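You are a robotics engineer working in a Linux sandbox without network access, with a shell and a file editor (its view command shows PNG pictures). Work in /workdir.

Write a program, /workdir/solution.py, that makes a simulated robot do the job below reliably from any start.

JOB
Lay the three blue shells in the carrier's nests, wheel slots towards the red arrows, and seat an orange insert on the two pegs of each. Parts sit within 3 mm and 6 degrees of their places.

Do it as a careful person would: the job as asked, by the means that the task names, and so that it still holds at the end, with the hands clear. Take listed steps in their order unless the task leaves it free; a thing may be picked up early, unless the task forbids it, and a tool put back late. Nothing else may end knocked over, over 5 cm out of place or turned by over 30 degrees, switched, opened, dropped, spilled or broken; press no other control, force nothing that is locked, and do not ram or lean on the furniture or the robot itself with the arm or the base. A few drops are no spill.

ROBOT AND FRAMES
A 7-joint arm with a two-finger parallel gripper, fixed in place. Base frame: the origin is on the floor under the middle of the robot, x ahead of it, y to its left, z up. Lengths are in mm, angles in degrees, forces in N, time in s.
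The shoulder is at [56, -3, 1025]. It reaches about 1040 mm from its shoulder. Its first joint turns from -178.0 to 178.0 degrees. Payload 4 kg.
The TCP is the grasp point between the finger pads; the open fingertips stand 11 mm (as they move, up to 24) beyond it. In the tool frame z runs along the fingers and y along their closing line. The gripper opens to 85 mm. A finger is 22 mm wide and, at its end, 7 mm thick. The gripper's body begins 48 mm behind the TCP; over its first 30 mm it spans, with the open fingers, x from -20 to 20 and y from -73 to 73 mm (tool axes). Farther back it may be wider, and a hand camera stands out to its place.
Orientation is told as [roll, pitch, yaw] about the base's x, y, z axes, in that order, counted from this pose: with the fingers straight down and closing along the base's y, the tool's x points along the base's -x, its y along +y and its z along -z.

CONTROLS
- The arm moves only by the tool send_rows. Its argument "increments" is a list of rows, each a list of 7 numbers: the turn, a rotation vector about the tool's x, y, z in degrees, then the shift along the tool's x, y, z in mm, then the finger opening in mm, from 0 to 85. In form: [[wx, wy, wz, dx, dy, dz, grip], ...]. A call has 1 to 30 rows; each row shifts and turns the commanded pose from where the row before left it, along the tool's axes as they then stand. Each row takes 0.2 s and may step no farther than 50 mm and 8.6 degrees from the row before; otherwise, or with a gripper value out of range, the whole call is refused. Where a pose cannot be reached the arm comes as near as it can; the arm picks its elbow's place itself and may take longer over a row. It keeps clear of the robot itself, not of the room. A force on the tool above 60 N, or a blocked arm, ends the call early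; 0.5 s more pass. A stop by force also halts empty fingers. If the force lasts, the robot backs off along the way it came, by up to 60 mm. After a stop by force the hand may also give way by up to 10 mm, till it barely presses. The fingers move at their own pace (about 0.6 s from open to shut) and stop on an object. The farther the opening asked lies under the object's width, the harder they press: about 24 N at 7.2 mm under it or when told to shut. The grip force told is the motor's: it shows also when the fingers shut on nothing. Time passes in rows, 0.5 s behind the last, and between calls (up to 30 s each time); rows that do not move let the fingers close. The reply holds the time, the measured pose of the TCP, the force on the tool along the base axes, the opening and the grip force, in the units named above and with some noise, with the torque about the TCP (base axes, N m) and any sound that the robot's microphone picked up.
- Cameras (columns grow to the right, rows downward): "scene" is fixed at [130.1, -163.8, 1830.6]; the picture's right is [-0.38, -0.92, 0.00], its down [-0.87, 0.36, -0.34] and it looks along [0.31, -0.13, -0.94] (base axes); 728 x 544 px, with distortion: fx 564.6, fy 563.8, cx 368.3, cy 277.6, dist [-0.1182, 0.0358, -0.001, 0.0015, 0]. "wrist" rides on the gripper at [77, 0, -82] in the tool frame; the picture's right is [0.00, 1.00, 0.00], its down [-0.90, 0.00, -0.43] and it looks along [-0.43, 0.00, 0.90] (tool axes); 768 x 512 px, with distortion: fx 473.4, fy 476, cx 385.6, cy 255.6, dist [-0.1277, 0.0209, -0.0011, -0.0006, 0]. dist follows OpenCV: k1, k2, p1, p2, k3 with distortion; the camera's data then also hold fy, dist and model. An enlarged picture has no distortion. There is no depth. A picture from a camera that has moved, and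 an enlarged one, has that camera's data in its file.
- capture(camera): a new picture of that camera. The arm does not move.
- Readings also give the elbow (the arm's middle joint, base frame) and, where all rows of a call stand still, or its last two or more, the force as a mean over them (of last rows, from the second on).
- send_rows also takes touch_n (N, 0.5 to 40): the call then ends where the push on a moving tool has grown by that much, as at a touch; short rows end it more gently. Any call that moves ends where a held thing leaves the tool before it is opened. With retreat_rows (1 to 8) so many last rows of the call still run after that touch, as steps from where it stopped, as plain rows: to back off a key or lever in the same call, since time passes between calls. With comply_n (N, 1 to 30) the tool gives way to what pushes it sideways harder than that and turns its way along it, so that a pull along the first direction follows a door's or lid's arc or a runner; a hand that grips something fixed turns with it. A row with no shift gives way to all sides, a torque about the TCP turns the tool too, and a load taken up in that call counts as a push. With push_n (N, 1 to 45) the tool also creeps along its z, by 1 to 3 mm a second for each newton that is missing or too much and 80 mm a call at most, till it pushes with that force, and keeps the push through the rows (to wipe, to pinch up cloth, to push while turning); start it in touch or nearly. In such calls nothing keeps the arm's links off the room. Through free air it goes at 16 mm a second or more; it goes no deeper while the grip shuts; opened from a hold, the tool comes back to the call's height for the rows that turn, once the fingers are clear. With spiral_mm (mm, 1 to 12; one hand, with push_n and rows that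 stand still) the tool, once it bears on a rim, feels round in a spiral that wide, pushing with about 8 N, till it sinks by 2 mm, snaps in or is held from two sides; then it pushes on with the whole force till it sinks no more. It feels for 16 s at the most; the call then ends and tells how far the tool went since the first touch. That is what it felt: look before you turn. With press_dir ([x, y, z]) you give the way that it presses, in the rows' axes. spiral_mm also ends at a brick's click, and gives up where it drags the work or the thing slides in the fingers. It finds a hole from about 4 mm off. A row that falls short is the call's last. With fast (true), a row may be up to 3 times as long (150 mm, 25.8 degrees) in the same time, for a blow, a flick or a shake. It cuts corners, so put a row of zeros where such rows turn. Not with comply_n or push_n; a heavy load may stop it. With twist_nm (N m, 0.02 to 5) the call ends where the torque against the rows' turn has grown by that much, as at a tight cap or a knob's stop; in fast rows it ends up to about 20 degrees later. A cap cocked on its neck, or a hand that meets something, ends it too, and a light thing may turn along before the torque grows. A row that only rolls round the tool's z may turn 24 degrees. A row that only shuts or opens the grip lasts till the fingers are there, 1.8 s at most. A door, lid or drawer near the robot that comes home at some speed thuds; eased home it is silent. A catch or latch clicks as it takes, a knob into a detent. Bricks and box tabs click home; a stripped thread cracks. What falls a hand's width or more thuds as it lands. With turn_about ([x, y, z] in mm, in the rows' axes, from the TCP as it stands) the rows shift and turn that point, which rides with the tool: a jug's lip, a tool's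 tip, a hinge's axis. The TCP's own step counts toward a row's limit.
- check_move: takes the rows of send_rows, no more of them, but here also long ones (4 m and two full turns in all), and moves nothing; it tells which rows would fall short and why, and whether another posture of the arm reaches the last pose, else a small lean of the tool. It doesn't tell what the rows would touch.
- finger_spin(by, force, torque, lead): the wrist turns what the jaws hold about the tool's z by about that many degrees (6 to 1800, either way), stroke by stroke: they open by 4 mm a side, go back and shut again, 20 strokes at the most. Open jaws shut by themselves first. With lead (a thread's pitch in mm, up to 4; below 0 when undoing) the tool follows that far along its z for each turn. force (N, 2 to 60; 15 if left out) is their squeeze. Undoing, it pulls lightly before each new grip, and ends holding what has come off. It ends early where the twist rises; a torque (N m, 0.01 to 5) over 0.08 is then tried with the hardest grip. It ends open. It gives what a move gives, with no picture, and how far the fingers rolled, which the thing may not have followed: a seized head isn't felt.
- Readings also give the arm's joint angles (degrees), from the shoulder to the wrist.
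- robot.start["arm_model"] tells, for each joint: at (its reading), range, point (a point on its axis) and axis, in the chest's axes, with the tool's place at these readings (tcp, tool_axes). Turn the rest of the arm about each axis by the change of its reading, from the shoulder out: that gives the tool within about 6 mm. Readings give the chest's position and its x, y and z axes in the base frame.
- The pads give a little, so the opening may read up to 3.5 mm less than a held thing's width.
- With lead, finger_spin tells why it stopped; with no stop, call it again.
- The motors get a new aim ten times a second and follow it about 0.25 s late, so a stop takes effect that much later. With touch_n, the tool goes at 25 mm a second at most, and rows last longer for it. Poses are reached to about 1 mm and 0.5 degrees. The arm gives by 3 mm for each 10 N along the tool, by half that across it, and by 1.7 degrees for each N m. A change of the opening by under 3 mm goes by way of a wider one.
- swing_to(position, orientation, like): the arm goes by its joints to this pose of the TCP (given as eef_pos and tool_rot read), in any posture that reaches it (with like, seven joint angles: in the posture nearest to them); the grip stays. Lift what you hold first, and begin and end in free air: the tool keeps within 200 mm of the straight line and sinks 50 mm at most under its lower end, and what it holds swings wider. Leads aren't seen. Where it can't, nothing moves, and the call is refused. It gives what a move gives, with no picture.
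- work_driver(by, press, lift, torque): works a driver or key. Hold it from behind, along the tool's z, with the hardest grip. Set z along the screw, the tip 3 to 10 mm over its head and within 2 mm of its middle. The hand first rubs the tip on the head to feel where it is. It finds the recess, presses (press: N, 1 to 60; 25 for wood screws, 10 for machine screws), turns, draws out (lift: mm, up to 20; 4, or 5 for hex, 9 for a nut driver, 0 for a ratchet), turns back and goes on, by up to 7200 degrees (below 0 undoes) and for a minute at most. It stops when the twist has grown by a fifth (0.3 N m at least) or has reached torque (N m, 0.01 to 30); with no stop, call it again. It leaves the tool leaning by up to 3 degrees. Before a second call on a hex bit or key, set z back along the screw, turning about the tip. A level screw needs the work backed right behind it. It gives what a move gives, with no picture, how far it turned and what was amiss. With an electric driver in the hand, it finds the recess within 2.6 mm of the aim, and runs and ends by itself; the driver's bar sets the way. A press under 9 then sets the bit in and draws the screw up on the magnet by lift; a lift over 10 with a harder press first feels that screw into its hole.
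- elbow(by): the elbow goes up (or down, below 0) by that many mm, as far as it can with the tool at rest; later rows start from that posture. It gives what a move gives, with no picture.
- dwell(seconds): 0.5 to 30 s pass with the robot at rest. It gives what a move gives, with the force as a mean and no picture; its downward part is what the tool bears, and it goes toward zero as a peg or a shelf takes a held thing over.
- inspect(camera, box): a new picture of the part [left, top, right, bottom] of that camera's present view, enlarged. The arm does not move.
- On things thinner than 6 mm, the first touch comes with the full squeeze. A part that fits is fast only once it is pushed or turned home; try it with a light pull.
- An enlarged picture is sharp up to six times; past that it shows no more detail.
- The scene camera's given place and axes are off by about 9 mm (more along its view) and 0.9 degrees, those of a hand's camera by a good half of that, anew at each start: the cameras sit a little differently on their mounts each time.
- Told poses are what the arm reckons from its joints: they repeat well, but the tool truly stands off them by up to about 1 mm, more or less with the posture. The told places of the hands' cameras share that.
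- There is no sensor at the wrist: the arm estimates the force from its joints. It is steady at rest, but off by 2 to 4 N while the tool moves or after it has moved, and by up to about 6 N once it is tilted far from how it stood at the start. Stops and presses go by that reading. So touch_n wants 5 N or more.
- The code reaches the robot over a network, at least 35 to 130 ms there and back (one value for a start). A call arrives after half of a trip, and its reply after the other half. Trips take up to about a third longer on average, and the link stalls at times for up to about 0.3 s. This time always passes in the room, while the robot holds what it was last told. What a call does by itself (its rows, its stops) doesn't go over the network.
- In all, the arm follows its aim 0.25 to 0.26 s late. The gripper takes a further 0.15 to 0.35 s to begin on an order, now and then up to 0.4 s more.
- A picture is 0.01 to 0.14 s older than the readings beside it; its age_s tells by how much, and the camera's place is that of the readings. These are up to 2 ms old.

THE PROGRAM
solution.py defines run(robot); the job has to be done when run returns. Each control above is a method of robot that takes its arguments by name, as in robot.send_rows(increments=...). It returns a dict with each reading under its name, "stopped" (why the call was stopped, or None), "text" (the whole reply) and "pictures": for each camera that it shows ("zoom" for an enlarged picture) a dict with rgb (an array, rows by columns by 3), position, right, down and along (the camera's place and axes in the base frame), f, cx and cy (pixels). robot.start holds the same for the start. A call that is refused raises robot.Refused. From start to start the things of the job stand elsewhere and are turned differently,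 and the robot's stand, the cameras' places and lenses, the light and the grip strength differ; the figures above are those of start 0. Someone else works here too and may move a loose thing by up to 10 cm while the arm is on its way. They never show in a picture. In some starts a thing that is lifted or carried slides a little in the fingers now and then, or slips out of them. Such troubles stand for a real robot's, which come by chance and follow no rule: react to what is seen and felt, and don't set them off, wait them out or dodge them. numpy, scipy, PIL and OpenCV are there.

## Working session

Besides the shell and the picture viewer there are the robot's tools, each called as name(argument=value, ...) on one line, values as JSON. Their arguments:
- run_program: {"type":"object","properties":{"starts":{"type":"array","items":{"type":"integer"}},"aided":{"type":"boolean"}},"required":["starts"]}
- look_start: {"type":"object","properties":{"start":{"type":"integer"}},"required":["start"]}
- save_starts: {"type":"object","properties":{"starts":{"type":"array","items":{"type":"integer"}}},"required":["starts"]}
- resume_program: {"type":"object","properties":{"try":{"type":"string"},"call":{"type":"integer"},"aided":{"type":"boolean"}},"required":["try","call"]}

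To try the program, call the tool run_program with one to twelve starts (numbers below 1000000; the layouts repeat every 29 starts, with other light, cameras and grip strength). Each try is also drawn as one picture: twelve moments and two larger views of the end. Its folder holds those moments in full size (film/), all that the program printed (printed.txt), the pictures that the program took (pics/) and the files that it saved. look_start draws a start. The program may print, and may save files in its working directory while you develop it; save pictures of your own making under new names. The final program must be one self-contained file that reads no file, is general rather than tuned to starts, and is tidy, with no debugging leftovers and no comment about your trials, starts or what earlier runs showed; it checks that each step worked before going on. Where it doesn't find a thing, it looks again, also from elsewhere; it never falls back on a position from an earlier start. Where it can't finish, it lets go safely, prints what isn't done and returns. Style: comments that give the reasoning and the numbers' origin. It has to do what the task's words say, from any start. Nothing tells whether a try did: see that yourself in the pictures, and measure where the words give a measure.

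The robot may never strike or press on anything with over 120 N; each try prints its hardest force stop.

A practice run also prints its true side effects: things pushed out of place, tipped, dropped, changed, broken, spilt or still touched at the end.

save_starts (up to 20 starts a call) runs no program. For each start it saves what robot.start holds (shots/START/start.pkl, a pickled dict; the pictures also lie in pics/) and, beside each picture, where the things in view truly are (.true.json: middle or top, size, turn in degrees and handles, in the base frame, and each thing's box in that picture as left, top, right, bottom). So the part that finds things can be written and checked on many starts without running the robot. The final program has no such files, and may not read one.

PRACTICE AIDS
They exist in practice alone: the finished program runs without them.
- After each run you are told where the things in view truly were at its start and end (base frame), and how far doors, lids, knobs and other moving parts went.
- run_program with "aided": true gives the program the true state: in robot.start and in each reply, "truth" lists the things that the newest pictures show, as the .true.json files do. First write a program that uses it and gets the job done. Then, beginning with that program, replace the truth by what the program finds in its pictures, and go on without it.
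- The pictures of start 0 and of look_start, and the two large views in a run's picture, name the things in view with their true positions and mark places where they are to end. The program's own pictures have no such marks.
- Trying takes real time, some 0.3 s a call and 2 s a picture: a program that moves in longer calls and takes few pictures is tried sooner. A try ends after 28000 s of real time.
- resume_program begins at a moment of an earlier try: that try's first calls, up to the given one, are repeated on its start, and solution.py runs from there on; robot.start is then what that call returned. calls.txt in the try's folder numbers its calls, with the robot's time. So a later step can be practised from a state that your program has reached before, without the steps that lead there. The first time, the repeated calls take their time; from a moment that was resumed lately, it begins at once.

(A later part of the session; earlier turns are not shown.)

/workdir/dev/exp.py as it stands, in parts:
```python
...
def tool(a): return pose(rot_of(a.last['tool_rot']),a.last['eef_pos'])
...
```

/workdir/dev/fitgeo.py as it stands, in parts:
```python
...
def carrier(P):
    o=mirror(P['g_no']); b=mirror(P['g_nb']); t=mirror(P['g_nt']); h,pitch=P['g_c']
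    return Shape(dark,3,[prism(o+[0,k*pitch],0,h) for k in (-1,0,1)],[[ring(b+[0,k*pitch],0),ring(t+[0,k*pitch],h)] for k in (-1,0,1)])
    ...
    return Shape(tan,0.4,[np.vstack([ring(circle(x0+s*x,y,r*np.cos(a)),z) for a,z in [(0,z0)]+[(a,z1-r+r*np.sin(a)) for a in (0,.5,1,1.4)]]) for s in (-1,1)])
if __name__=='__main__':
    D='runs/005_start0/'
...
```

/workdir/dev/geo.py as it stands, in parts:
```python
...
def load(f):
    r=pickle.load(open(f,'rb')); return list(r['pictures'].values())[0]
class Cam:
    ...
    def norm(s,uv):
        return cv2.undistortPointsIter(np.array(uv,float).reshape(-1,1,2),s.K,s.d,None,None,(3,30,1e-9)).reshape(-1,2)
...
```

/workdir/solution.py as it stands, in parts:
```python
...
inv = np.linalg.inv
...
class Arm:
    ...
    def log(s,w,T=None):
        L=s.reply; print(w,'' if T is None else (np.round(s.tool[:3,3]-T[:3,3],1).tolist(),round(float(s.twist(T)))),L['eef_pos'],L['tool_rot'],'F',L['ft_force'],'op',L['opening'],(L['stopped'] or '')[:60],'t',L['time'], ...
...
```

```bash
cd /workdir; cat > src/1_geometry.py <<'E'
"""Lay three shells in the carrier's nests and seat an insert on the pegs of each.

Everything is found with the hand camera, by fitting the outlines of the parts to its pictures.
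Each round of work looks at how things stand, does the next step and checks it, so a part that
was moved, slid in the fingers or fell is simply found again.

Lengths are in mm, angles in degrees, forces in N. A pose is a 4 x 4 matrix, in the base frame
unless it is said otherwise.
"""
from itertools import permutations

import cv2
import numpy as np
from numpy.linalg import inv, norm
from scipy.spatial.transform import Rotation


class Trouble(Exception):
    """A step did not go as planned, and has to be begun again from a new look."""


# ------------------------------------------------------------------------------------ poses

DOWN = np.diag([-1.0, 1.0, -1.0])       # the tool's axes at roll = pitch = yaw = 0
UP = np.array([0.0, 0.0, 1.0])


def pose(axes, place):
    T = np.eye(4)
    T[:3, :3], T[:3, 3] = axes, place
    return T


def spin(rotation_vector):
    return Rotation.from_rotvec(rotation_vector, degrees=True).as_matrix()


def nudge(x):
    """The pose made of a shift x[:3] and a rotation vector x[3:6]."""
    return pose(spin(x[3:6]), x[:3])


def flat(x, y, z, yaw=0.0):
    return pose(spin(yaw * UP), [x, y, z])


def hand(place, yaw, lean=(0, 0, 0)):
    """A tool pose: fingers down, turned by yaw, then tipped by the rotation vector lean."""
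    return pose(spin(lean) @ spin(yaw * UP) @ DOWN, place)


def apply(T, points):
    return np.asarray(points, float) @ T[:3, :3].T + T[:3, 3]


def at_height(T, z):
    return pose(T[:3, :3], [T[0, 3], T[1, 3], z])


def raised(T, by):
    return at_height(T, T[2, 3] + by)


def wrap(angle):
    return (angle + 180) % 360 - 180


def bearing(v):
    return np.degrees(np.arctan2(v[1], v[0]))


def tip_to(direction):
    """The rotation vector that takes the vertical to this direction by the shortest way."""
    axis = np.cross(UP, direction)
    return axis / max(norm(axis), 1e-9) * np.degrees(np.arctan2(norm(axis), direction[2]))


def yaw_and_lean(axes):
    lean = tip_to(axes[:, 2])
    return bearing((spin(lean).T @ axes)[:, 0]), lean


def tilt(T):
    return norm(tip_to(T[:3, 2]))


def gap(A, B):
    """How far two poses are apart: (distance, angle)."""
    D = inv(A) @ B
    return norm(D[:3, 3]), np.degrees(Rotation.from_matrix(D[:3, :3]).magnitude())


def near(A, B, distance, angle):
    apart = gap(A, B)
    return apart[0] <= distance and apart[1] <= angle


E
cat > src/2_vision.py <<'E'
# ------------------------------------------------------------------------------------ pictures

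def excess(rgb, a, b):
    """How much channel a exceeds channel b, as a ratio, so that shadows hardly change it.
    The 30 grey levels below the line keep the grain of dark places from counting as colour."""
    return (rgb[..., a] - rgb[..., b]) / (rgb[..., a] + rgb[..., b] + 30)


def dark(rgb):
    return -rgb.mean(-1) / 255


def blue(rgb):
    return excess(rgb, 2, 1)


def orange(rgb):
    return excess(rgb, 0, 1)


def warm(rgb):
    return excess(rgb, 0, 2)


# Each limit lies about half way between the thing's own colour and its nearest neighbour's.
def is_shell(rgb):
    """Shells read blue 0.05 to 0.11 and warm under -0.14, white under blue light 0.03 and -0.06."""
    return (blue(rgb) > 0.02) & (blue(rgb) < 0.2) & (warm(rgb) < -0.1)


def is_insert(rgb):
    """Inserts read orange 0.2 to 0.35, the wooden board under them below 0.1."""
    return (orange(rgb) > 0.15) & (blue(rgb) < -0.1)


def is_arrow(rgb):
    """Arrows read orange about 0.45 and, unlike inserts, hold as much blue as green."""
    return (orange(rgb) > 0.25) & (blue(rgb) > -0.15)


def is_mat(rgb):
    """Only the bench's mat has more green than both red and blue."""
    return (orange(rgb) < -0.06) & (blue(rgb) < -0.015)


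class View:
    """A picture of the hand camera, with the poses of the tool and of the camera."""

    def __init__(self, picture, tool, mount):
        self.rgb = picture["rgb"].astype(np.float32)
        self.tool, self.camera = tool, tool @ mount
        self.focal = np.array([picture["f"], picture.get("fy", picture["f"])])
        self.centre = np.array([picture["cx"], picture["cy"]])
        self.dist = np.array(picture.get("dist", np.zeros(5)), float)
        self.layers = {}

    def project(self, points):
        """Pixels of points given in the camera's frame."""
        x, y = (points[:, :2] / np.maximum(points[:, 2:], 1.0)).T
        k1, k2, p1, p2, k3 = self.dist
        r = np.minimum(x * x + y * y, 2.0)      # the lens model only holds within the picture
        scale = 1 + r * (k1 + r * (k2 + r * k3))
        return np.c_[x * scale + 2 * p1 * x * y + p2 * (r + 2 * x * x),
                     y * scale + p1 * (r + 2 * y * y) + 2 * p2 * x * y] * self.focal + self.centre

    def pixels(self, points):
        return self.project(apply(inv(self.camera), points))

    def rays(self, pixels):
        """Lines of sight through these pixels, as directions in the base frame."""
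        ideal = cv2.undistortPoints(((np.array(pixels, float) - self.centre) / self.focal)[:, None],
                                    np.eye(3), self.dist)[:, 0]
        return np.c_[ideal, np.ones(len(ideal))] @ self.camera[:3, :3].T

    def on_level(self, pixels, z):
        rays, eye = self.rays(pixels), self.camera[:3, 3]
        return eye + rays * (z - eye[2]) / np.minimum(rays[:, 2:], -1e-3)

    def sample(self, image, points):
        """The values of an image at a grid (rows x columns x 3) of points; zero outside it."""
        pixels = self.pixels(points.reshape(-1, 3)).reshape(*points.shape[:2], 2)
        return cv2.remap(image.astype(np.float32), pixels.astype(np.float32), None, cv2.INTER_LINEAR)

    def layer(self, tone):
        if tone not in self.layers:
            self.layers[tone] = cv2.GaussianBlur(tone(self.rgb), (0, 0), 0.8)
        return self.layers[tone]

    def mask(self, test):
        return test(cv2.GaussianBlur(self.rgb, (0, 0), 0.8)).astype(np.uint8)


def depth_in(hull, points):
    """How far points lie inside a convex polygon; below zero outside it."""
    edges = np.roll(hull, -1, 0) - hull
    inward = np.c_[-edges[:, 1], edges[:, 0]] / (norm(edges, axis=1)[:, None] + 1e-12)
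    return (points @ inward.T - np.sum(hull * inward, 1)).min(1)


class Shape:
    """A thing as convex solids, less holes. A hole is one or more rings that one looks through.
    The tone is higher on the thing than around it; step is the spacing of outline points."""

    def __init__(self, tone, step, solids, holes=()):
        self.tone, self.step = tone, step
        self.parts = [(-1, solid) for solid in solids]
        self.parts += [(k, ring) for k, hole in enumerate(holes) for ring in hole]
        self.corners = np.vstack([corners for _, corners in self.parts])

    def outline(self, T):
        """Points of the silhouette at pose T in the camera's frame, and the edges they lie on."""
        hulls, points, edges, owner = [], [], [], []
        for k, (hole, corners) in enumerate(self.parts):
            seen = apply(T, corners)
            seen = seen[:, :2] / seen[:, 2:]
            order = cv2.convexHull(seen.astype(np.float32), returnPoints=False).ravel()
            hulls.append(seen[order])
            loop = corners[order if hole < 0 else order[::-1]]
            sides = np.roll(loop, -1, 0) - loop
            counts = np.maximum(1, np.round(norm(sides, axis=1) / self.step)).astype(int)
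            side = np.repeat(np.arange(len(loop)), counts)
            along = np.concatenate([(np.arange(n) + 0.5) / n for n in counts])
            points.append(loop[side] + sides[side] * along[:, None])
            edges.append(sides[side])
            owner.append(np.full(len(side), k))
        points, edges, owner = np.vstack(points), np.vstack(edges), np.concatenate(owner)
        seen = apply(T, points)
        group = np.array([hole for hole, _ in self.parts])[owner]
        keep = np.ones(len(points), bool)
        for k, (hole, _) in enumerate(self.parts):
            others = (group == hole) & (owner != k)
            depth = depth_in(hulls[k], seen[others, :2] / seen[others, 2:]) * seen[others, 2]
            keep[others] &= depth < -0.2 if hole < 0 else depth > 0.05
        return points[keep], edges[keep]


def match(view, shape, T, reach):
    """Look across the outline, up to reach mm each way, for the steepest fall of the shape's tone.
    Gives the outline's points, the pixels found, the normals in the picture and weights."""
    points, edges = shape.outline(T)
    pixels = view.project(apply(T, points))
    inside = np.all((pixels > 3) & (pixels < np.array(view.rgb.shape[1::-1]) - 4), axis=1)
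    if inside.sum() < 10:
        return None
    points, edges, pixels = points[inside], edges[inside], pixels[inside]
    along = view.project(apply(T, points + 0.01 * edges)) - pixels
    along /= norm(along, axis=1)[:, None] + 1e-12
    normals = np.c_[along[:, 1], -along[:, 0]]
    span = int(np.clip(np.ceil(reach * view.focal[0] / np.median(apply(T, points)[:, 2])), 3, 60))
    steps = np.arange(-span - 1, span + 2)
    lines = pixels[:, None] + steps[None, :, None] * normals[:, None]
    profile = sum(cv2.remap(view.layer(shape.tone), (lines + k * along[:, None]).astype(np.float32),
                            None, cv2.INTER_LINEAR, borderMode=cv2.BORDER_REPLICATE)
                  for k in (-1, 0, 1))
    fall = profile[:, :-2] - profile[:, 2:]
    best = np.argmax(fall * np.exp(-0.5 * (steps[1:-1] / span) ** 2), 1)    # near edges first
    peak = np.clip(best, 1, 2 * span - 1)
    a, b, c = (fall[np.arange(len(peak)), peak + k] for k in (-1, 0, 1))
    offset = peak - span + np.clip(0.5 * (a - c) / np.minimum(a - 2 * b + c, -1e-6), -1, 1)
    weights = np.clip(b / (abs(np.percentile(b, 70)) + 1e-6), 0, 1) ** 2 * (best == peak)
    return points, pixels + offset[:, None] * normals, normals, weights


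def solve(sightings, doubt, reaches):
    """Gauss-Newton fit of unknowns x, each zero within its doubt, with one round for each reach.
    A sighting is (view, shape, place), where place(x) is the shape's pose in the camera's frame.
    Gives x and, for each sighting, the share of the outline that lies on an edge in the picture."""
    doubt = np.array(doubt, float)
    x, free = np.zeros(len(doubt)), np.flatnonzero(doubt)
    for reach in reaches:
        normal, gradient, hits = np.diag(doubt[free] ** -2), x[free] / doubt[free] ** 2, []
        for view, shape, place in sightings:
            found = match(view, shape, place(x), reach)
            if found is None:
                hits.append(0.0)
                continue
            points, pixels, normals, weights = found
            misses = np.array([np.sum((view.project(apply(place(x + d), points)) - pixels) * normals, 1)
                               for d in [0, *1e-3 * np.eye(len(x))[free]]])
            miss, slopes = misses[0], (misses[1:] - misses[0]) / 1e-3
            per_mm = view.focal[0] / np.median(apply(place(x), points)[:, 2])
            hits.append(np.mean((abs(miss) < max(1.0, 0.3 * per_mm)) & (weights > 0.1)))
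            # Edges far off belong to something else, a finger or a glint, and count for little.
            weights = weights / (1 + (miss / max(0.5, reach * per_mm / 3)) ** 2) ** 2
            normal += (slopes * weights) @ slopes.T
            gradient = gradient + slopes @ (weights * miss)
        x[free] -= np.linalg.solve(normal, gradient)
    return x, hits


def narrowing(first, last):
    """Reaches that shrink by a quarter each round, and three more rounds to settle."""
    return [*np.geomspace(first, last, int(np.log(first / last) / np.log(4 / 3)) + 1), last, last, last]


def locate(views, shapes, guess, doubt, reach):
    """The pose near the guess that fits these views best, and the share of the outline found.
    The doubt is that of shifts along and turns about the thing's own axes."""
    sightings = [(view, shape, lambda x, T=inv(view.camera) @ guess: T @ nudge(x))
                 for view in views for shape in shapes]
    x, hits = solve(sightings, doubt, narrowing(reach, shapes[0].step / 2))
    return guess @ nudge(x), float(np.mean(hits))


E
cat > src/3_models.py <<'E'
# ------------------------------------------------------------------------------------ the parts
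# The dimensions below are those of the parts themselves, measured in enlarged pictures from all
# sides. Each part has its origin in the middle of its underside, and z up.

def mirrored(half, axis=1):
    other = np.array(half, float)[::-1]
    other[:, axis] *= -1
    return np.vstack([half, other])


def ring(corners, z):
    return np.c_[np.array(corners, float), np.broadcast_to(z, len(corners))]


def prism(corners, bottom, top):
    return np.vstack([ring(corners, bottom), ring(corners, top)])


def circle(x, y, radius, sides=12):
    angles = np.arange(sides) * 2 * np.pi / sides
    return np.c_[x + radius * np.cos(angles), y + radius * np.sin(angles)]


# The carrier: origin on top of the plate in the middle nest, x towards the arrows.
PLATE = 12.0                            # its thickness
NESTS = (-100.0, 0.0, 100.0)            # the nests' y
ARROW = np.array([59.4, -35.0, 0.0])    # the middle of a nest's arrow, from that nest
NEST_OUTSIDE = mirrored([(-51.9, 13.3), (-30.3, 27.8), (5.1, 30.6), (35.2, 27.6), (53.6, 13.5)])
NEST_TOP = mirrored([(-49.5, 11.5), (-28.5, 25.1), (5.0, 27.6), (33.5, 25.0), (51.3, 11.5)])
NEST_FLOOR = mirrored([(-37.5, 9.6), (-24.2, 18.8), (4.2, 20.9), (27.5, 18.9), (37.9, 9.6)])
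RINGS = Shape(dark, 3, [prism(NEST_OUTSIDE + [0, y], 0, 5.5) for y in NESTS],
              [[ring(NEST_FLOOR + [0, y], 0), ring(NEST_TOP + [0, y], 5.5)] for y in NESTS])

# The instruction card leans back behind the carrier. In its own frame x is its back's normal.
CARD_SIZE = np.array([420.0, 297.0])    # an A3 sheet
CARD_FROM_CARRIER = flat(94.5, 25, -PLATE) @ nudge([0, 0, 0, 0, 17.7, 0])
CARD = Shape(lambda rgb: rgb[..., 0] / 255, 4,
             [np.array([(0, y, z) for y in (-0.5, 0.5) for z in (0, 1)]) * [0, *CARD_SIZE]])

# The shell, open side up: x towards the wheel slot.
SHELL_RIM = ring(mirrored([(-63.6, 13.0), (-37.8, 34.9), (6.0, 39.8), (43.7, 33.8), (63.6, 12.9)]),
                 [21.2, 26.1, 28.2, 25.2, 19.2, 19.2, 25.2, 28.2, 26.1, 21.2])
SHELL_WIDTH = 79.6
SHELL_FLOOR = 2.0


def shell_shape():
    base = ring(mirrored([(-38.0, 9.5), (-24.5, 18.6), (4.0, 20.6), (28.0, 18.9), (38.0, 9.5)]), 0)
    bilge = ring(mirrored([(-55.5, 12.6), (-32.9, 29.8), (5.1, 32.7), (37.1, 29.4), (55.7, 14.1)]), 10.5)
    # The rim has two notches a side, 2.6 deep: the body ends there, and the rest stands on it.
    notch = SHELL_RIM + (bilge - SHELL_RIM) * 2.6 / (SHELL_RIM[:, 2:] - 10.5)

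    def crest(side, start, end):
        wall = np.array([edge[side] + (edge[(side + 1) % 10] - edge[side]) * part
                         for edge in (notch, SHELL_RIM) for part in (start, end)])
        return np.vstack([wall, wall * [0.96, 0.95, 1]])

    half = [crest(0, 0, 1), crest(1, 0, 0.09), crest(1, 0.53, 1), crest(2, 0, 0.43),
            crest(2, 0.9, 1), crest(3, 0, 1)]
    return Shape(blue, 2, [np.vstack([base, bilge, notch]), crest(4, 0, 1), crest(9, 0, 1), *half,
                           *(part * [1, -1, 1] for part in half)])


SHELL = shell_shape()
# The narrow wheel slot and the wide window at the tail tell the two ends apart.
OPENINGS = Shape(blue, 1, [], [[ring(mirrored([(38.5, 2.4), (56.0, 2.4)]), [2, 11, 11, 2])],
                               [ring(mirrored([(-54.0, 5.0), (-39.0, 7.3)]), [11, 2, 2, 11])]])
PEG_PLACES = ((-7.0, 11.0), (7.0, 11.0))
PEG_TOP = 7.4
PEGS = Shape(warm, 0.3, [np.vstack([ring(circle(x, y, radius), z) for radius, z in
                                    ((0.75, 2.5), (0.75, 6.7), (0.65, 7.05), (0.4, 7.3), (0.1, PEG_TOP))])
                         for x, y in PEG_PLACES])

# The insert: four keys on thin arms, fanning out from a spine at +y that has the two holes.
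# Seated, it lies on the shell's floor, with the same middle and the same axes.
INSERT_WIDTH, INSERT_LENGTH = 27.8, 55.3


def insert_shape():
    def arm(start, end):
        side = np.array([end[1] - start[1], start[0] - end[0]]) / norm(np.subtract(end, start))
        section = mirrored([(0.45, 0.83), (0.81, 1.26), (1.0, 2.88), (0.86, 3.56)], 0)
        return np.array([[*(point + across * side), z] for point in (start, end) for across, z in section])

    half = [prism([(0.94, -13.82), (12.43, -13.02), (10.35, -5.67), (0.87, -5.84)], 0.3, 3.5),
            prism([(18.91, -12.72), (27.64, -5.94), (21.9, -0.44), (14.08, -5.99)], 0.3, 3.5),
            prism(circle(17.39, 5.32, 1.81, 8), 0.86, 3.5),
            arm((1.68, 9.5), (2.36, -6.5)), arm((5.57, 9.5), (8.85, -6.5)),
            arm((8.41, 10), (15.61, -5.3)), arm((11.87, 12), (22.97, -1.5))]
    spine = prism(mirrored([(11.75, 13.94), (13.66, 11.56), (8.53, 9.85), (4.06, 8.99)], 0), 0.3, 3.45)
    solids = [spine, *half, *(part * [-1, 1, 1] for part in half)]
    for x, y, z in (solid.T for solid in solids):       # it is domed: thinner towards its edges
        z *= 1 - 0.4 * (x / 28) ** 2 - 0.08 * (y / 14) ** 2 + 0.09 * y / 14
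    return Shape(orange, 0.7, solids)


INSERT = insert_shape()

# The ends of the open fingers, in the tool's frame: 22 wide, 7 thick, with bevelled corners.
# They are grey, so they are told from white by brightness and from the mat by its green.
FINGERS = Shape(lambda rgb: (2 * rgb[..., 0] - 3 * rgb[..., 1]) / 255, 1,
                [np.array([(x, side * y, z) for y in (42.4, 49.0)
                           for x, z in mirrored([(10.9, -14), (10.9, 8.3), (7.9, 11.3)], 0)])
                 for side in (-1, 1)])


E
cat > src/4_arm.py <<'E'
# ------------------------------------------------------------------------------------ the arm

OPEN = 85.0
WRIST = 309.5       # from the wrist's centre to the TCP, by the arm's model
STRETCH = 715.0     # shoulder to wrist is 735 with the elbow straight; keep 20 in hand


def fingertips(opening):
    """How far the fingertips stand beyond the TCP: they swing on an arc as they shut."""
    return np.interp(opening, [0, 10, 20, 30, 40, 55, 70, 85],
                     [23.8, 24.4, 24.3, 23.6, 22.5, 20.0, 16.4, 11.0])


class Arm:
    """Moves along straight lines. Each move is reckoned from the measured pose, so that errors
    do not add up and a stop needs no bookkeeping."""

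    def __init__(self, robot):
        self.robot, self.fingers = robot, OPEN
        self.note(robot.start)
        self.shoulder = np.array([*robot.start["arm_model"]["point"][0][:2],
                                  robot.start["chest position"][2]])

    def note(self, reply):
        axes = Rotation.from_euler("xyz", reply["tool_rot"], degrees=True).as_matrix() @ DOWN
        self.reply, self.tool, self.opening = reply, pose(axes, reply["eef_pos"]), reply["opening"]

    def wrist(self, T):
        """Where the wrist is, from the shoulder, with the tool at T."""
        return apply(T, [0, 0, -WRIST]) - self.shoulder

    def reaches(self, T):
        return 300 < norm(self.wrist(T)) < STRETCH      # the elbow folds no farther than to 245

    def twist(self, T):
        """The last joint's angle for this pose with the elbow up. It stops at 175 either way."""
        return wrap(yaw_and_lean(T[:3, :3] @ DOWN)[0] - bearing(self.wrist(T)) - 180)

    def line(self, goal, step):
        """Poses from here to the goal, turning the way round that the last joint allows."""
        (yaw, lean), (end_yaw, end_lean) = (yaw_and_lean(T[:3, :3] @ DOWN) for T in (self.tool, goal))
        joint = self.reply["joint angles"][6]
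        turn = wrap(end_yaw - yaw)
        twist = (joint + wrap(self.twist(self.tool) - joint) + turn
                 - wrap(bearing(self.wrist(goal)) - bearing(self.wrist(self.tool))))
        if abs(twist) > 190:            # the elbow can swing out to make up for some 15 degrees
            turn -= 360 * np.sign(twist)
        shift = goal[:3, 3] - self.tool[:3, 3]
        # At more than 7 degrees a row the last joint lags, and the elbow is swung out to help.
        count = int(max(norm(shift) / step, (abs(turn) + norm(end_lean - lean)) / 7)) + 1
        return [hand(self.tool[:3, 3] + t * shift, yaw + t * turn, lean + t * (end_lean - lean))
                for t in np.linspace(0, 1, count + 1)]

    def send(self, steps, **feel):
        """Send rows (turn and shift); gives the reason if they were stopped."""
        for first in range(0, len(steps), 30):
            rows = [[*map(float, step), float(self.fingers)] for step in steps[first:first + 30]]
            self.note(self.robot.send_rows(increments=rows, **feel))
            if self.reply["stopped"]:
                return self.reply["stopped"]
        return None

    def go(self, goal, step, **feel):
        way = self.line(goal, step)
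        moves = [inv(a) @ b for a, b in zip(way, way[1:])]
        steps = [[*Rotation.from_matrix(D[:3, :3]).as_rotvec(degrees=True), *D[:3, 3]] for D in moves]
        return self.send(steps + [[0] * 6], **feel)     # the still row lets the arm catch up

    def move(self, goal, step=40, within=2.0):
        """Go through free air to the goal, and correct up to twice till it is within so many mm."""
        for _ in range(3):
            stopped = self.go(goal, step)
            if stopped:
                raise Trouble(f"the arm was stopped: {stopped}")
            if near(self.tool, goal, within, 1):
                break
        if not near(self.tool, goal, 4, 3):
            raise Trouble("the arm did not reach its goal")

    def feel(self, goal, step=5):
        """Go slowly towards the goal till something is touched; gives how much of the way is left.
        6 N is just above what the force estimate drifts by while the arm moves."""
        self.go(goal, step, touch_n=6)
        return gap(self.tool, goal)[0]

    def grip(self, opening):
        self.fingers = opening
        self.send([[0] * 6])
        return self.opening


E
cat > src/5_job.py <<'E'
# ------------------------------------------------------------------------------------ finding things

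# The hand camera's told place on the tool. It truly sits some mm off, which is measured first.
MOUNT = pose(np.array([[0, 1, 0], [-0.9028, 0, -0.43], [-0.43, 0, 0.9028]]).T, [77, 0, -82])
FLIP = flat(0, 0, 0, 180)


def spot_carrier(view):
    """The carrier's rough pose, or None. Any two red marks are tried as its outer arrows; their
    spacing gives its height, and the right pair puts dark rings where the nests should be."""
    _, _, stats, centres = cv2.connectedComponentsWithStats(view.mask(is_arrow))
    marks = centres[1:][(stats[1:, cv2.CC_STAT_AREA] > 20) & (stats[1:, cv2.CC_STAT_AREA] < 1000)]
    if len(marks) < 2:
        return None
    eye = view.camera[:3, 3]
    probes = np.array([np.vstack([ring(corners + [0, y], z) for y in NESTS]) for corners, z in
                       (((NEST_TOP + NEST_FLOOR) / 2, 3), (0.7 * NEST_FLOOR, 0), (1.2 * NEST_OUTSIDE, 0))])
    brightness, best, best_score = view.rgb.mean(2), None, 0.75
    for right, left in permutations(view.on_level(marks, eye[2] - 1) - eye, 2):
        drop = (NESTS[2] - NESTS[0]) / norm(left - right)
        if not 150 < drop < 700:        # printed carriers are smaller, and so seem much farther off
            continue
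        T = flat(*(eye + drop * (left + right) / 2), bearing(left - right) - 90) @ flat(*-ARROW)
        wall, floor, plate = view.sample(brightness, apply(T, probes))
        score = np.mean(wall < 0.7 * np.minimum(floor, plate))
        if score > best_score:
            best, best_score = T, score
    return best


E
cat > dev/t1.py <<'E'
    
class Job:
    def __init__(self, robot):
        self.robot, self.arm, self.mount = robot, Arm(robot), MOUNT
    def look(self,name,box=None):
        r=self.robot.capture(camera='wrist') if box is None else self.robot.inspect(camera='wrist',box=box)
        p=list(r['pictures'].values())[0]
        import pickle; pickle.dump((p,self.arm.tool),open(name+'.pkl','wb'))
        return View(p,self.arm.tool,self.mount)
    def vantage(self,point,yaw):
        out=(point-self.arm.shoulder)*[1,1,0]; r=norm(out)
        place=self.arm.shoulder+out*min(1,440/r); place[2]=1110
        return hand(place,yaw,tip_to(place-point))
def run(robot):
    j=Job(robot); a=j.arm
    a.move(at_height(a.tool,1150)); az=bearing(a.wrist(a.tool))
    a.note(robot.swing_to(position=(a.shoulder+apply(flat(0,0,0,az),[400,0,125])).tolist(),orientation=[0,0,float(wrap(az+180))],like=[float(az),15,0,70,0,95,0]))
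    print(a.reply['joint angles'])
    for k,d in enumerate((0,40,-40,80,-80)):
        a.move(j.vantage(a.shoulder+apply(flat(0,0,0,az+d),[560,0,-260]),az+d+180)); v=j.look(f'a{k}'); C=spot_carrier(v); print(k,C if C is None else (C[:3,3].round(),bearing(C[:,0])),a.reply['joint angles'])
        if C is not None: break
    yaw=bearing(C[:,0])
    for k,y in enumerate((-380,0,235)):
        a.move(j.vantage(apply(C,[40,y,0]),yaw+180)); j.look(f'v{k}'); print(a.reply['joint angles'])
    a.move(j.vantage(apply(C,[40,0,0]),yaw+180))
    for k,(x,y,h,t) in enumerate(((-20,0,200,180),(0,40,160,270),(0,-40,160,90))):
        a.move(hand(apply(C,[x,y,h]),yaw+t)); j.look(f'c{k}')
    for k,(y,t) in enumerate(((235,90),(200,180),(235,270))):
        a.move(hand(apply(C,[-5,y,110]),yaw+t)); v=j.look(f'i{k}'); u=v.pixels(apply(C,[[-5,235,5]]))[0]
        j.look(f'i{k}z',[int(u[0]-144),int(u[1]-96),int(u[0]+144),int(u[1]+96)])
    print(a.reply['time'])
E
cat src/[1-5]*.py dev/t1.py > solution.py; python3 -c "import solution"
```

```text
(no output)
```

run_program(starts=[3,4,10,13,15,21,22,25], aided=true)

```text
start 3: the program ran to its end; ended at 44 s after 30 calls; force stops 0; side effects: none; picture: runs/009_start3/film.png
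truly, at the start (base frame, mm): blue mouse shell middle [464.0, -366.0, 774.0], turned -170.0 degrees; orange button insert middle [438.0, 110.0, 780.0], turned -88.0 degrees; blue mouse shell middle [567.0, -495.0, 774.0], turned -25.0 degrees; orange button insert middle [489.0, 100.0, 779.0], turned -97.0 degrees; blue mouse shell middle [544.0, -665.0, 774.0], turned 138.0 degrees; orange button insert middle [562.0, 110.0, 780.0], turned -89.0 degrees
truly, at the end (base frame, mm): blue mouse shell middle [464.0, -366.0, 774.0], turned -170.0 degrees; orange button insert middle [438.0, 110.0, 780.0], turned -88.0 degrees; blue mouse shell middle [567.0, -495.0, 774.0], turned -25.0 degrees; orange button insert middle [489.0, 100.0, 779.0], turned -97.0 degrees; blue mouse shell middle [544.0, -665.0, 774.0], turned 138.0 degrees; orange button insert middle [562.0, 110.0, 780.0], turned -89.0 degrees; scorched mouse shell middle [680.0, 200.0, 774.0], turned 62.0 degrees; shell carrier middle [505.0, -125.0, 769.0], turned -90.0 degrees; leaflet middle [677.0, -100.0, 902.0], turned -90.0 degrees; returned mouse middle [520.0, 490.0, 792.0], turned -90.0 degrees; instruction card middle [630.0, 490.0, 835.0], turned -90.0 degrees; mouse shell middle [895.0, 69.0, 777.0], turned 25.0 degrees; mouse shell middle [868.0, -61.0, 793.0], turned 107.0 degrees; mouse shell middle [930.0, 13.0, 797.0], turned 24.0 degrees
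[-82.3, 12.0, -1.7, 73.8, 0.6, 94.3, -0.3]
0 None [-82.7, 3.7, -1.4, 94.1, -0.4, 63.0, 0.2]
1 (array([ 509., -121.,  775.]), np.float64(0.240970504684924)) [-58.4, 4.4, -18.3, 93.6, 1.5, 63.0, -1.0]
[-59.4, -7.1, -12.0, 113.3, -3.5, 35.6, 49.4]
[-41.9, 12.0, -35.3, 84.6, 8.4, 74.7, 6.6]
[-18.3, 13.4, -40.4, 83.6, 10.0, 76.3, -21.7]
43.9

start 4: the program ran to its end; ended at 42 s after 26 calls; force stops 0; side effects: none; picture: runs/009_start4/film.png
truly, at the start (base frame, mm): blue mouse shell middle [543.0, -599.0, 774.0], turned 106.0 degrees; orange button insert middle [388.0, 160.0, 780.0], turned -88.0 degrees; blue mouse shell middle [477.0, -416.0, 774.0], turned -174.0 degrees; orange button insert middle [432.0, 150.0, 777.0], turned -88.0 degrees; blue mouse shell middle [366.0, -584.0, 774.0], turned 135.0 degrees; orange button insert middle [512.0, 160.0, 780.0], turned -89.0 degrees; leaflet middle [627.0, -50.0, 902.0], turned -90.0 degrees; shell carrier middle [455.0, -75.0, 769.0], turned -90.0 degrees; mouse shell middle [848.0, -58.0, 808.0], turned 105.0 degrees; mouse shell middle [883.0, -82.0, 783.0], turned 80.0 degrees
truly, at the end (base frame, mm): blue mouse shell middle [543.0, -599.0, 774.0], turned 106.0 degrees; orange button insert middle [388.0, 160.0, 780.0], turned -88.0 degrees; blue mouse shell middle [477.0, -416.0, 774.0], turned -174.0 degrees; orange button insert middle [432.0, 150.0, 777.0], turned -88.0 degrees; blue mouse shell middle [366.0, -584.0, 774.0], turned 135.0 degrees; orange button insert middle [512.0, 160.0, 780.0], turned -89.0 degrees; scorched mouse shell middle [630.0, 250.0, 774.0], turned 62.0 degrees; new scroll wheel middle [456.0, 370.0, 781.0], turned -90.0 degrees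; shell carrier middle [455.0, -75.0, 769.0], turned -90.0 degrees; leaflet middle [627.0, -50.0, 902.0], turned -90.0 degrees; teal button plate middle [470.0, 511.0, 802.0], turned -90.0 degrees; returned mouse middle [470.0, 540.0, 792.0], turned -90.0 degrees; instruction card middle [580.0, 540.0, 835.0], turned -90.0 degrees
[-17.9, 12.0, 1.1, 73.8, -0.5, 94.3, 0.5]
0 (array([467., -70., 770.]), np.float64(0.09302778169066528)) [-17.7, 3.7, 0.6, 93.9, 0.2, 63.4, 0.1]
[-29.9, -3.3, 14.9, 105.5, 1.2, 47.9, 44.4]
[-9.8, 15.9, -1.6, 76.2, 0.7, 85.7, 8.3]
[12.1, 13.0, -10.3, 80.2, 2.4, 80.8, -22.0]
41.5

start 10: the program ran to its end; ended at 40 s after 26 calls; force stops 0; side effects: none; picture: runs/009_start10/film.png
truly, at the start (base frame, mm): blue mouse shell middle [591.0, -391.0, 774.0], turned 83.0 degrees; orange button insert middle [488.0, 160.0, 780.0], turned -88.0 degrees; blue mouse shell middle [459.0, -488.0, 774.0], turned 97.0 degrees; orange button insert middle [563.0, 149.0, 779.0], turned -93.0 degrees; blue mouse shell middle [638.0, -567.0, 774.0], turned -104.0 degrees; orange button insert middle [612.0, 160.0, 780.0], turned -89.0 degrees; shell carrier middle [555.0, -75.0, 769.0], turned -90.0 degrees; leaflet middle [723.0, -64.0, 902.0], turned -90.0 degrees; new scroll wheel middle [556.0, 370.0, 781.0], turned -90.0 degrees; scorched mouse shell middle [730.0, 250.0, 774.0], turned 62.0 degrees
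truly, at the end (base frame, mm): blue mouse shell middle [591.0, -391.0, 774.0], turned 83.0 degrees; orange button insert middle [488.0, 160.0, 780.0], turned -88.0 degrees; blue mouse shell middle [459.0, -488.0, 774.0], turned 97.0 degrees; orange button insert middle [563.0, 149.0, 779.0], turned -93.0 degrees; blue mouse shell middle [638.0, -567.0, 774.0], turned -104.0 degrees; orange button insert middle [612.0, 160.0, 780.0], turned -89.0 degrees; new scroll wheel middle [556.0, 370.0, 781.0], turned -90.0 degrees; scorched mouse shell middle [730.0, 250.0, 774.0], turned 62.0 degrees; shell carrier middle [555.0, -75.0, 769.0], turned -90.0 degrees; leaflet middle [723.0, -64.0, 902.0], turned -90.0 degrees; cracked scroll wheel middle [570.0, 508.0, 796.0], turned -90.0 degrees; teal button plate middle [570.0, 511.0, 802.0], turned -90.0 degrees; returned mouse middle [570.0, 540.0, 792.0], turned -90.0 degrees; instruction card middle [680.0, 540.0, 835.0], turned -90.0 degrees; mouse shell middle [945.0, 119.0, 777.0], turned 25.0 degrees; mouse shell middle [918.0, -11.0, 793.0], turned 107.0 degrees
[7.9, 12.0, -5.3, 73.9, 1.2, 94.2, -1.0]
0 (array([553., -77., 782.]), np.float64(0.7589074053313141)) [6.4, 3.9, -5.4, 93.9, -0.1, 63.2, 0.1]
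[-9.3, -9.5, 26.3, 115.0, 11.3, 34.8, 30.9]
[1.5, 5.1, 11.0, 91.7, -1.4, 66.4, 10.1]
[15.6, 3.7, -0.8, 94.0, -0.1, 63.4, -15.5]
40.2

start 13: the program ran to its end; ended at 39 s after 26 calls; force stops 0; side effects: none; picture: runs/009_start13/film.png
truly, at the start (base frame, mm): blue mouse shell middle [256.0, -538.0, 774.0], turned -56.0 degrees; orange button insert middle [529.0, -161.0, 780.0], turned -133.0 degrees; blue mouse shell middle [155.0, -651.0, 774.0], turned -46.0 degrees; orange button insert middle [555.0, -205.0, 779.0], turned -139.0 degrees; blue mouse shell middle [88.0, -756.0, 774.0], turned -46.0 degrees; orange button insert middle [617.0, -249.0, 780.0], turned -134.0 degrees; shell carrier middle [410.0, -375.0, 769.0], turned -135.0 degrees; leaflet middle [549.0, -479.0, 902.0], turned -135.0 degrees
truly, at the end (base frame, mm): blue mouse shell middle [256.0, -538.0, 774.0], turned -56.0 degrees; orange button insert middle [529.0, -161.0, 780.0], turned -133.0 degrees; blue mouse shell middle [155.0, -651.0, 774.0], turned -46.0 degrees; orange button insert middle [555.0, -205.0, 779.0], turned -139.0 degrees; blue mouse shell middle [88.0, -756.0, 774.0], turned -46.0 degrees; orange button insert middle [617.0, -249.0, 780.0], turned -134.0 degrees; new scroll wheel middle [725.0, -61.0, 781.0], turned -135.0 degrees; scorched mouse shell middle [764.0, -269.0, 774.0], turned 17.0 degrees; shell carrier middle [410.0, -375.0, 769.0], turned -135.0 degrees; leaflet middle [549.0, -479.0, 902.0], turned -135.0 degrees; cracked scroll wheel middle [832.0, 26.0, 796.0], turned -135.0 degrees; teal button plate middle [835.0, 29.0, 802.0], turned -135.0 degrees; returned mouse middle [856.0, 49.0, 792.0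], turned -135.0 degrees; instruction card middle [933.0, -28.0, 835.0], turned -135.0 degrees; mouse shell middle [823.0, -514.0, 777.0], turned -20.0 degrees
[-67.9, 12.0, 0.3, 73.8, 0.0, 94.4, 0.3]
0 (array([ 407., -369.,  777.]), np.float64(-44.95119490293684)) [-68.0, 3.6, 0.4, 94.3, -0.1, 62.8, 0.3]
[-72.1, -6.0, 8.0, 110.7, 1.9, 40.3, 34.3]
[-54.7, 4.9, -8.9, 92.4, 1.2, 65.1, 0.8]
[-41.2, 1.0, -18.3, 98.9, 0.7, 56.0, -22.1]
38.7

start 15: the program ran to its end; ended at 41 s after 28 calls; force stops 0; side effects: none; picture: runs/009_start15/film.png
truly, at the start (base frame, mm): blue mouse shell middle [436.0, 298.0, 774.0], turned 39.0 degrees; orange button insert middle [91.0, 600.0, 780.0], turned -43.0 degrees; blue mouse shell middle [600.0, 272.0, 774.0], turned 85.0 degrees; orange button insert middle [134.0, 643.0, 780.0], turned -48.0 degrees; blue mouse shell middle [720.0, 106.0, 774.0], turned 43.0 degrees; orange button insert middle [178.0, 687.0, 780.0], turned -44.0 degrees
truly, at the end (base frame, mm): blue mouse shell middle [436.0, 298.0, 774.0], turned 39.0 degrees; orange button insert middle [91.0, 600.0, 780.0], turned -43.0 degrees; blue mouse shell middle [600.0, 272.0, 774.0], turned 85.0 degrees; orange button insert middle [134.0, 643.0, 780.0], turned -48.0 degrees; blue mouse shell middle [720.0, 106.0, 774.0], turned 43.0 degrees; orange button insert middle [178.0, 687.0, 780.0], turned -44.0 degrees; new scroll wheel middle [-10.0, 796.0, 781.0], turned -45.0 degrees; scorched mouse shell middle [198.0, 834.0, 774.0], turned 107.0 degrees; shell carrier middle [304.0, 481.0, 769.0], turned -45.0 degrees; leaflet middle [408.0, 620.0, 902.0], turned -45.0 degrees; cracked scroll wheel middle [-97.0, 903.0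, 796.0], turned -45.0 degrees; teal button plate middle [-100.0, 906.0, 802.0], turned -45.0 degrees; returned mouse middle [-120.0, 926.0, 792.0], turned -45.0 degrees; instruction card middle [-42.0, 1004.0, 835.0], turned -45.0 degrees; mouse shell middle [443.0, 893.0, 777.0], turned 70.0 degrees; mouse shell middle [507.0, 781.0, 774.0], turned 136.0 degrees
[-6.4, 11.8, -3.3, 74.2, 0.8, 93.9, -0.6]
0 None [-7.1, 4.0, -3.5, 93.7, 0.4, 63.4, -0.1]
1 (array([304., 476., 774.]), np.float64(45.30673250462039)) [14.7, 4.4, -23.2, 93.7, 2.5, 62.8, -2.1]
[6.2, 1.1, -17.3, 98.8, 0.1, 56.1, 21.8]
[27.2, 3.7, -36.5, 95.8, 3.2, 59.4, -19.2]
[32.0, -6.7, -42.7, 109.5, -11.3, 41.0, -24.6]
40.5

start 21: the program ran to its end; ended at 41 s after 26 calls; force stops 0; side effects: none; picture: runs/009_start21/film.png
truly, at the start (base frame, mm): blue mouse shell middle [503.0, -355.0, 774.0], turned -8.0 degrees; orange button insert middle [488.0, 110.0, 780.0], turned -88.0 degrees; blue mouse shell middle [629.0, -499.0, 774.0], turned -93.0 degrees; orange button insert middle [558.0, 95.0, 778.0], turned -92.0 degrees; blue mouse shell middle [485.0, -555.0, 774.0], turned 84.0 degrees; orange button insert middle [612.0, 110.0, 780.0], turned -89.0 degrees; shell carrier middle [555.0, -125.0, 769.0], turned -90.0 degrees; leaflet middle [727.0, -100.0, 902.0], turned -90.0 degrees
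truly, at the end (base frame, mm): blue mouse shell middle [503.0, -355.0, 774.0], turned -8.0 degrees; orange button insert middle [488.0, 110.0, 780.0], turned -88.0 degrees; blue mouse shell middle [629.0, -499.0, 774.0], turned -93.0 degrees; orange button insert middle [558.0, 95.0, 778.0], turned -92.0 degrees; blue mouse shell middle [485.0, -555.0, 774.0], turned 84.0 degrees; orange button insert middle [612.0, 110.0, 780.0], turned -89.0 degrees; scorched mouse shell middle [730.0, 200.0, 774.0], turned 62.0 degrees; new scroll wheel middle [556.0, 320.0, 781.0], turned -90.0 degrees; shell carrier middle [555.0, -125.0, 769.0], turned -90.0 degrees; leaflet middle [727.0, -100.0, 902.0], turned -90.0 degrees; cracked scroll wheel middle [570.0, 457.0, 796.0], turned -90.0 degrees; teal button plate middle [570.0, 461.0, 802.0], turned -90.0 degrees; returned mouse middle [570.0, 490.0, 792.0], turned -90.0 degrees; mouse shell middle [945.0, 68.0, 777.0], turned 25.0 degrees; instruction card middle [680.0, 490.0, 835.0], turned -90.0 degrees; mouse shell middle [980.0, 13.0, 797.0], turned 24.0 degrees
[-9.4, 12.0, -1.0, 73.8, 0.2, 94.3, 0.1]
0 (array([ 557., -126.,  758.]), np.float64(-0.44124402927892)) [-9.9, 3.5, -1.3, 94.2, 0.1, 62.9, -0.1]
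[-21.5, -9.1, 18.8, 116.0, 8.2, 32.9, 35.6]
[-10.5, 4.6, 3.2, 92.4, -0.3, 65.2, 13.1]
[4.3, 5.1, -7.6, 92.1, 0.8, 65.5, -12.2]
40.4

start 22: the program ran to its end; ended at 42 s after 26 calls; force stops 0; side effects: none; picture: runs/009_start22/film.png
truly, at the start (base frame, mm): blue mouse shell middle [469.0, -301.0, 774.0], turned -10.0 degrees; orange button insert middle [438.0, 160.0, 780.0], turned -88.0 degrees; blue mouse shell middle [519.0, -424.0, 774.0], turned -6.0 degrees; orange button insert middle [484.0, 151.0, 778.0], turned -88.0 degrees; blue mouse shell middle [535.0, -627.0, 774.0], turned -102.0 degrees; orange button insert middle [562.0, 160.0, 780.0], turned -89.0 degrees; leaflet middle [677.0, -50.0, 902.0], turned -90.0 degrees; shell carrier middle [505.0, -75.0, 769.0], turned -90.0 degrees; scorched mouse shell middle [680.0, 250.0, 774.0], turned 62.0 degrees
truly, at the end (base frame, mm): blue mouse shell middle [469.0, -301.0, 774.0], turned -10.0 degrees; orange button insert middle [438.0, 160.0, 780.0], turned -88.0 degrees; blue mouse shell middle [519.0, -424.0, 774.0], turned -6.0 degrees; orange button insert middle [484.0, 151.0, 778.0], turned -88.0 degrees; blue mouse shell middle [535.0, -627.0, 774.0], turned -102.0 degrees; orange button insert middle [562.0, 160.0, 780.0], turned -89.0 degrees; scorched mouse shell middle [680.0, 250.0, 774.0], turned 62.0 degrees; shell carrier middle [505.0, -75.0, 769.0], turned -90.0 degrees; leaflet middle [677.0, -50.0, 902.0], turned -90.0 degrees; mouse shell middle [895.0, 119.0, 777.0], turned 25.0 degrees; mouse shell middle [930.0, 63.0, 797.0], turned 24.0 degrees
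[-8.8, 12.1, 0.5, 73.7, -0.3, 94.5, 0.5]
0 (array([506., -67., 774.]), np.float64(0.027565428395192267)) [-8.8, 3.5, 0.0, 94.4, 0.3, 62.8, -0.1]
[-22.7, -5.6, 18.4, 109.1, 3.3, 43.1, 39.6]
[-6.9, 10.9, 1.5, 83.2, -0.2, 77.3, 8.5]
[11.9, 8.9, -8.4, 86.5, 1.5, 72.7, -20.2]
41.9

start 25: the program ran to its end; ended at 40 s after 26 calls; force stops 0; side effects: none; picture: runs/009_start25/film.png
truly, at the start (base frame, mm): blue mouse shell middle [418.0, -468.0, 774.0], turned -158.0 degrees; orange button insert middle [438.0, 110.0, 780.0], turned -88.0 degrees; blue mouse shell middle [578.0, -412.0, 774.0], turned -171.0 degrees; orange button insert middle [515.0, 97.0, 778.0], turned -94.0 degrees; blue mouse shell middle [480.0, -667.0, 774.0], turned 62.0 degrees; orange button insert middle [562.0, 110.0, 780.0], turned -89.0 degrees; leaflet middle [677.0, -100.0, 902.0], turned -90.0 degrees; shell carrier middle [505.0, -125.0, 769.0], turned -90.0 degrees; scorched mouse shell middle [680.0, 200.0, 774.0], turned 62.0 degrees; mouse shell middle [809.0, -142.0, 782.0], turned 62.0 degrees; new scroll wheel middle [506.0, 320.0, 781.0], turned -90.0 degrees
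truly, at the end (base frame, mm): blue mouse shell middle [418.0, -468.0, 774.0], turned -158.0 degrees; orange button insert middle [438.0, 110.0, 780.0], turned -88.0 degrees; blue mouse shell middle [578.0, -412.0, 774.0], turned -171.0 degrees; orange button insert middle [515.0, 97.0, 778.0], turned -94.0 degrees; blue mouse shell middle [480.0, -667.0, 774.0], turned 62.0 degrees; orange button insert middle [562.0, 110.0, 780.0], turned -89.0 degrees; scorched mouse shell middle [680.0, 200.0, 774.0], turned 62.0 degrees; new scroll wheel middle [506.0, 320.0, 781.0], turned -90.0 degrees; shell carrier middle [505.0, -125.0, 769.0], turned -90.0 degrees; leaflet middle [677.0, -100.0, 902.0], turned -90.0 degrees; teal button plate middle [520.0, 461.0, 802.0], turned -90.0 degrees; returned mouse middle [520.0, 490.0, 792.0], turned -90.0 degrees; mouse shell middle [809.0, -142.0, 782.0], turned 62.0 degrees; instruction card middle [630.0, 490.0, 835.0], turned -90.0 degrees; mouse shell middle [930.0, 13.0, 797.0], turned 24.0 degrees
[-6.1, 12.1, -4.4, 73.7, 1.1, 94.3, -0.6]
0 (array([ 511., -128.,  781.]), np.float64(0.3733038613174102)) [-7.2, 3.7, -4.6, 94.0, 0.0, 63.0, -0.3]
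[-22.0, -8.9, 20.4, 115.2, 8.7, 34.1, 38.3]
[-10.4, 8.7, 5.2, 86.2, -1.0, 73.5, 16.2]
[8.1, 9.9, -5.0, 84.8, 1.1, 74.9, -12.8]
40.1
```

```bash
cd /workdir; cat > dev/pm.py <<'E'
import sys,cv2,pickle,numpy as np
def montage(ims,cols,w,out,names=None):
    res=[]
    for k,im in enumerate(ims):
        h=int(w*im.shape[0]/im.shape[1]); im=cv2.resize(im,(w,h),interpolation=cv2.INTER_AREA if w<im.shape[1] else cv2.INTER_CUBIC)
        if names: cv2.putText(im,names[k],(5,16),0,0.5,(0,255,255),1)
        res.append(im)
    H=max(i.shape[0] for i in res); res=[np.pad(i,((0,H-i.shape[0]),(0,0),(0,0))) for i in res]
    while len(res)%cols: res.append(np.zeros_like(res[0]))
    cv2.imwrite(out,np.vstack([np.hstack(res[i:i+cols]) for i in range(0,len(res),cols)]))
if __name__=='__main__':
    fs=sys.argv[4:]; montage([np.ascontiguousarray(pickle.load(open(f,'rb'))[0]['rgb'][:,:,::-1]) for f in fs],int(sys.argv[2]),int(sys.argv[3]),sys.argv[1],[f[5:-4] for f in fs])
E
python3 dev/pm.py /tmp/a.png 6 320 runs/009_start{3,10,15}/{v0,v1,v2,c0,c1,c2}.pkl; python3 dev/pm.py /tmp/b.png 4 480 runs/009_start{3,4,10,22,21,25}/{i0z,i1z}.pkl
```

```text
(no output)
```

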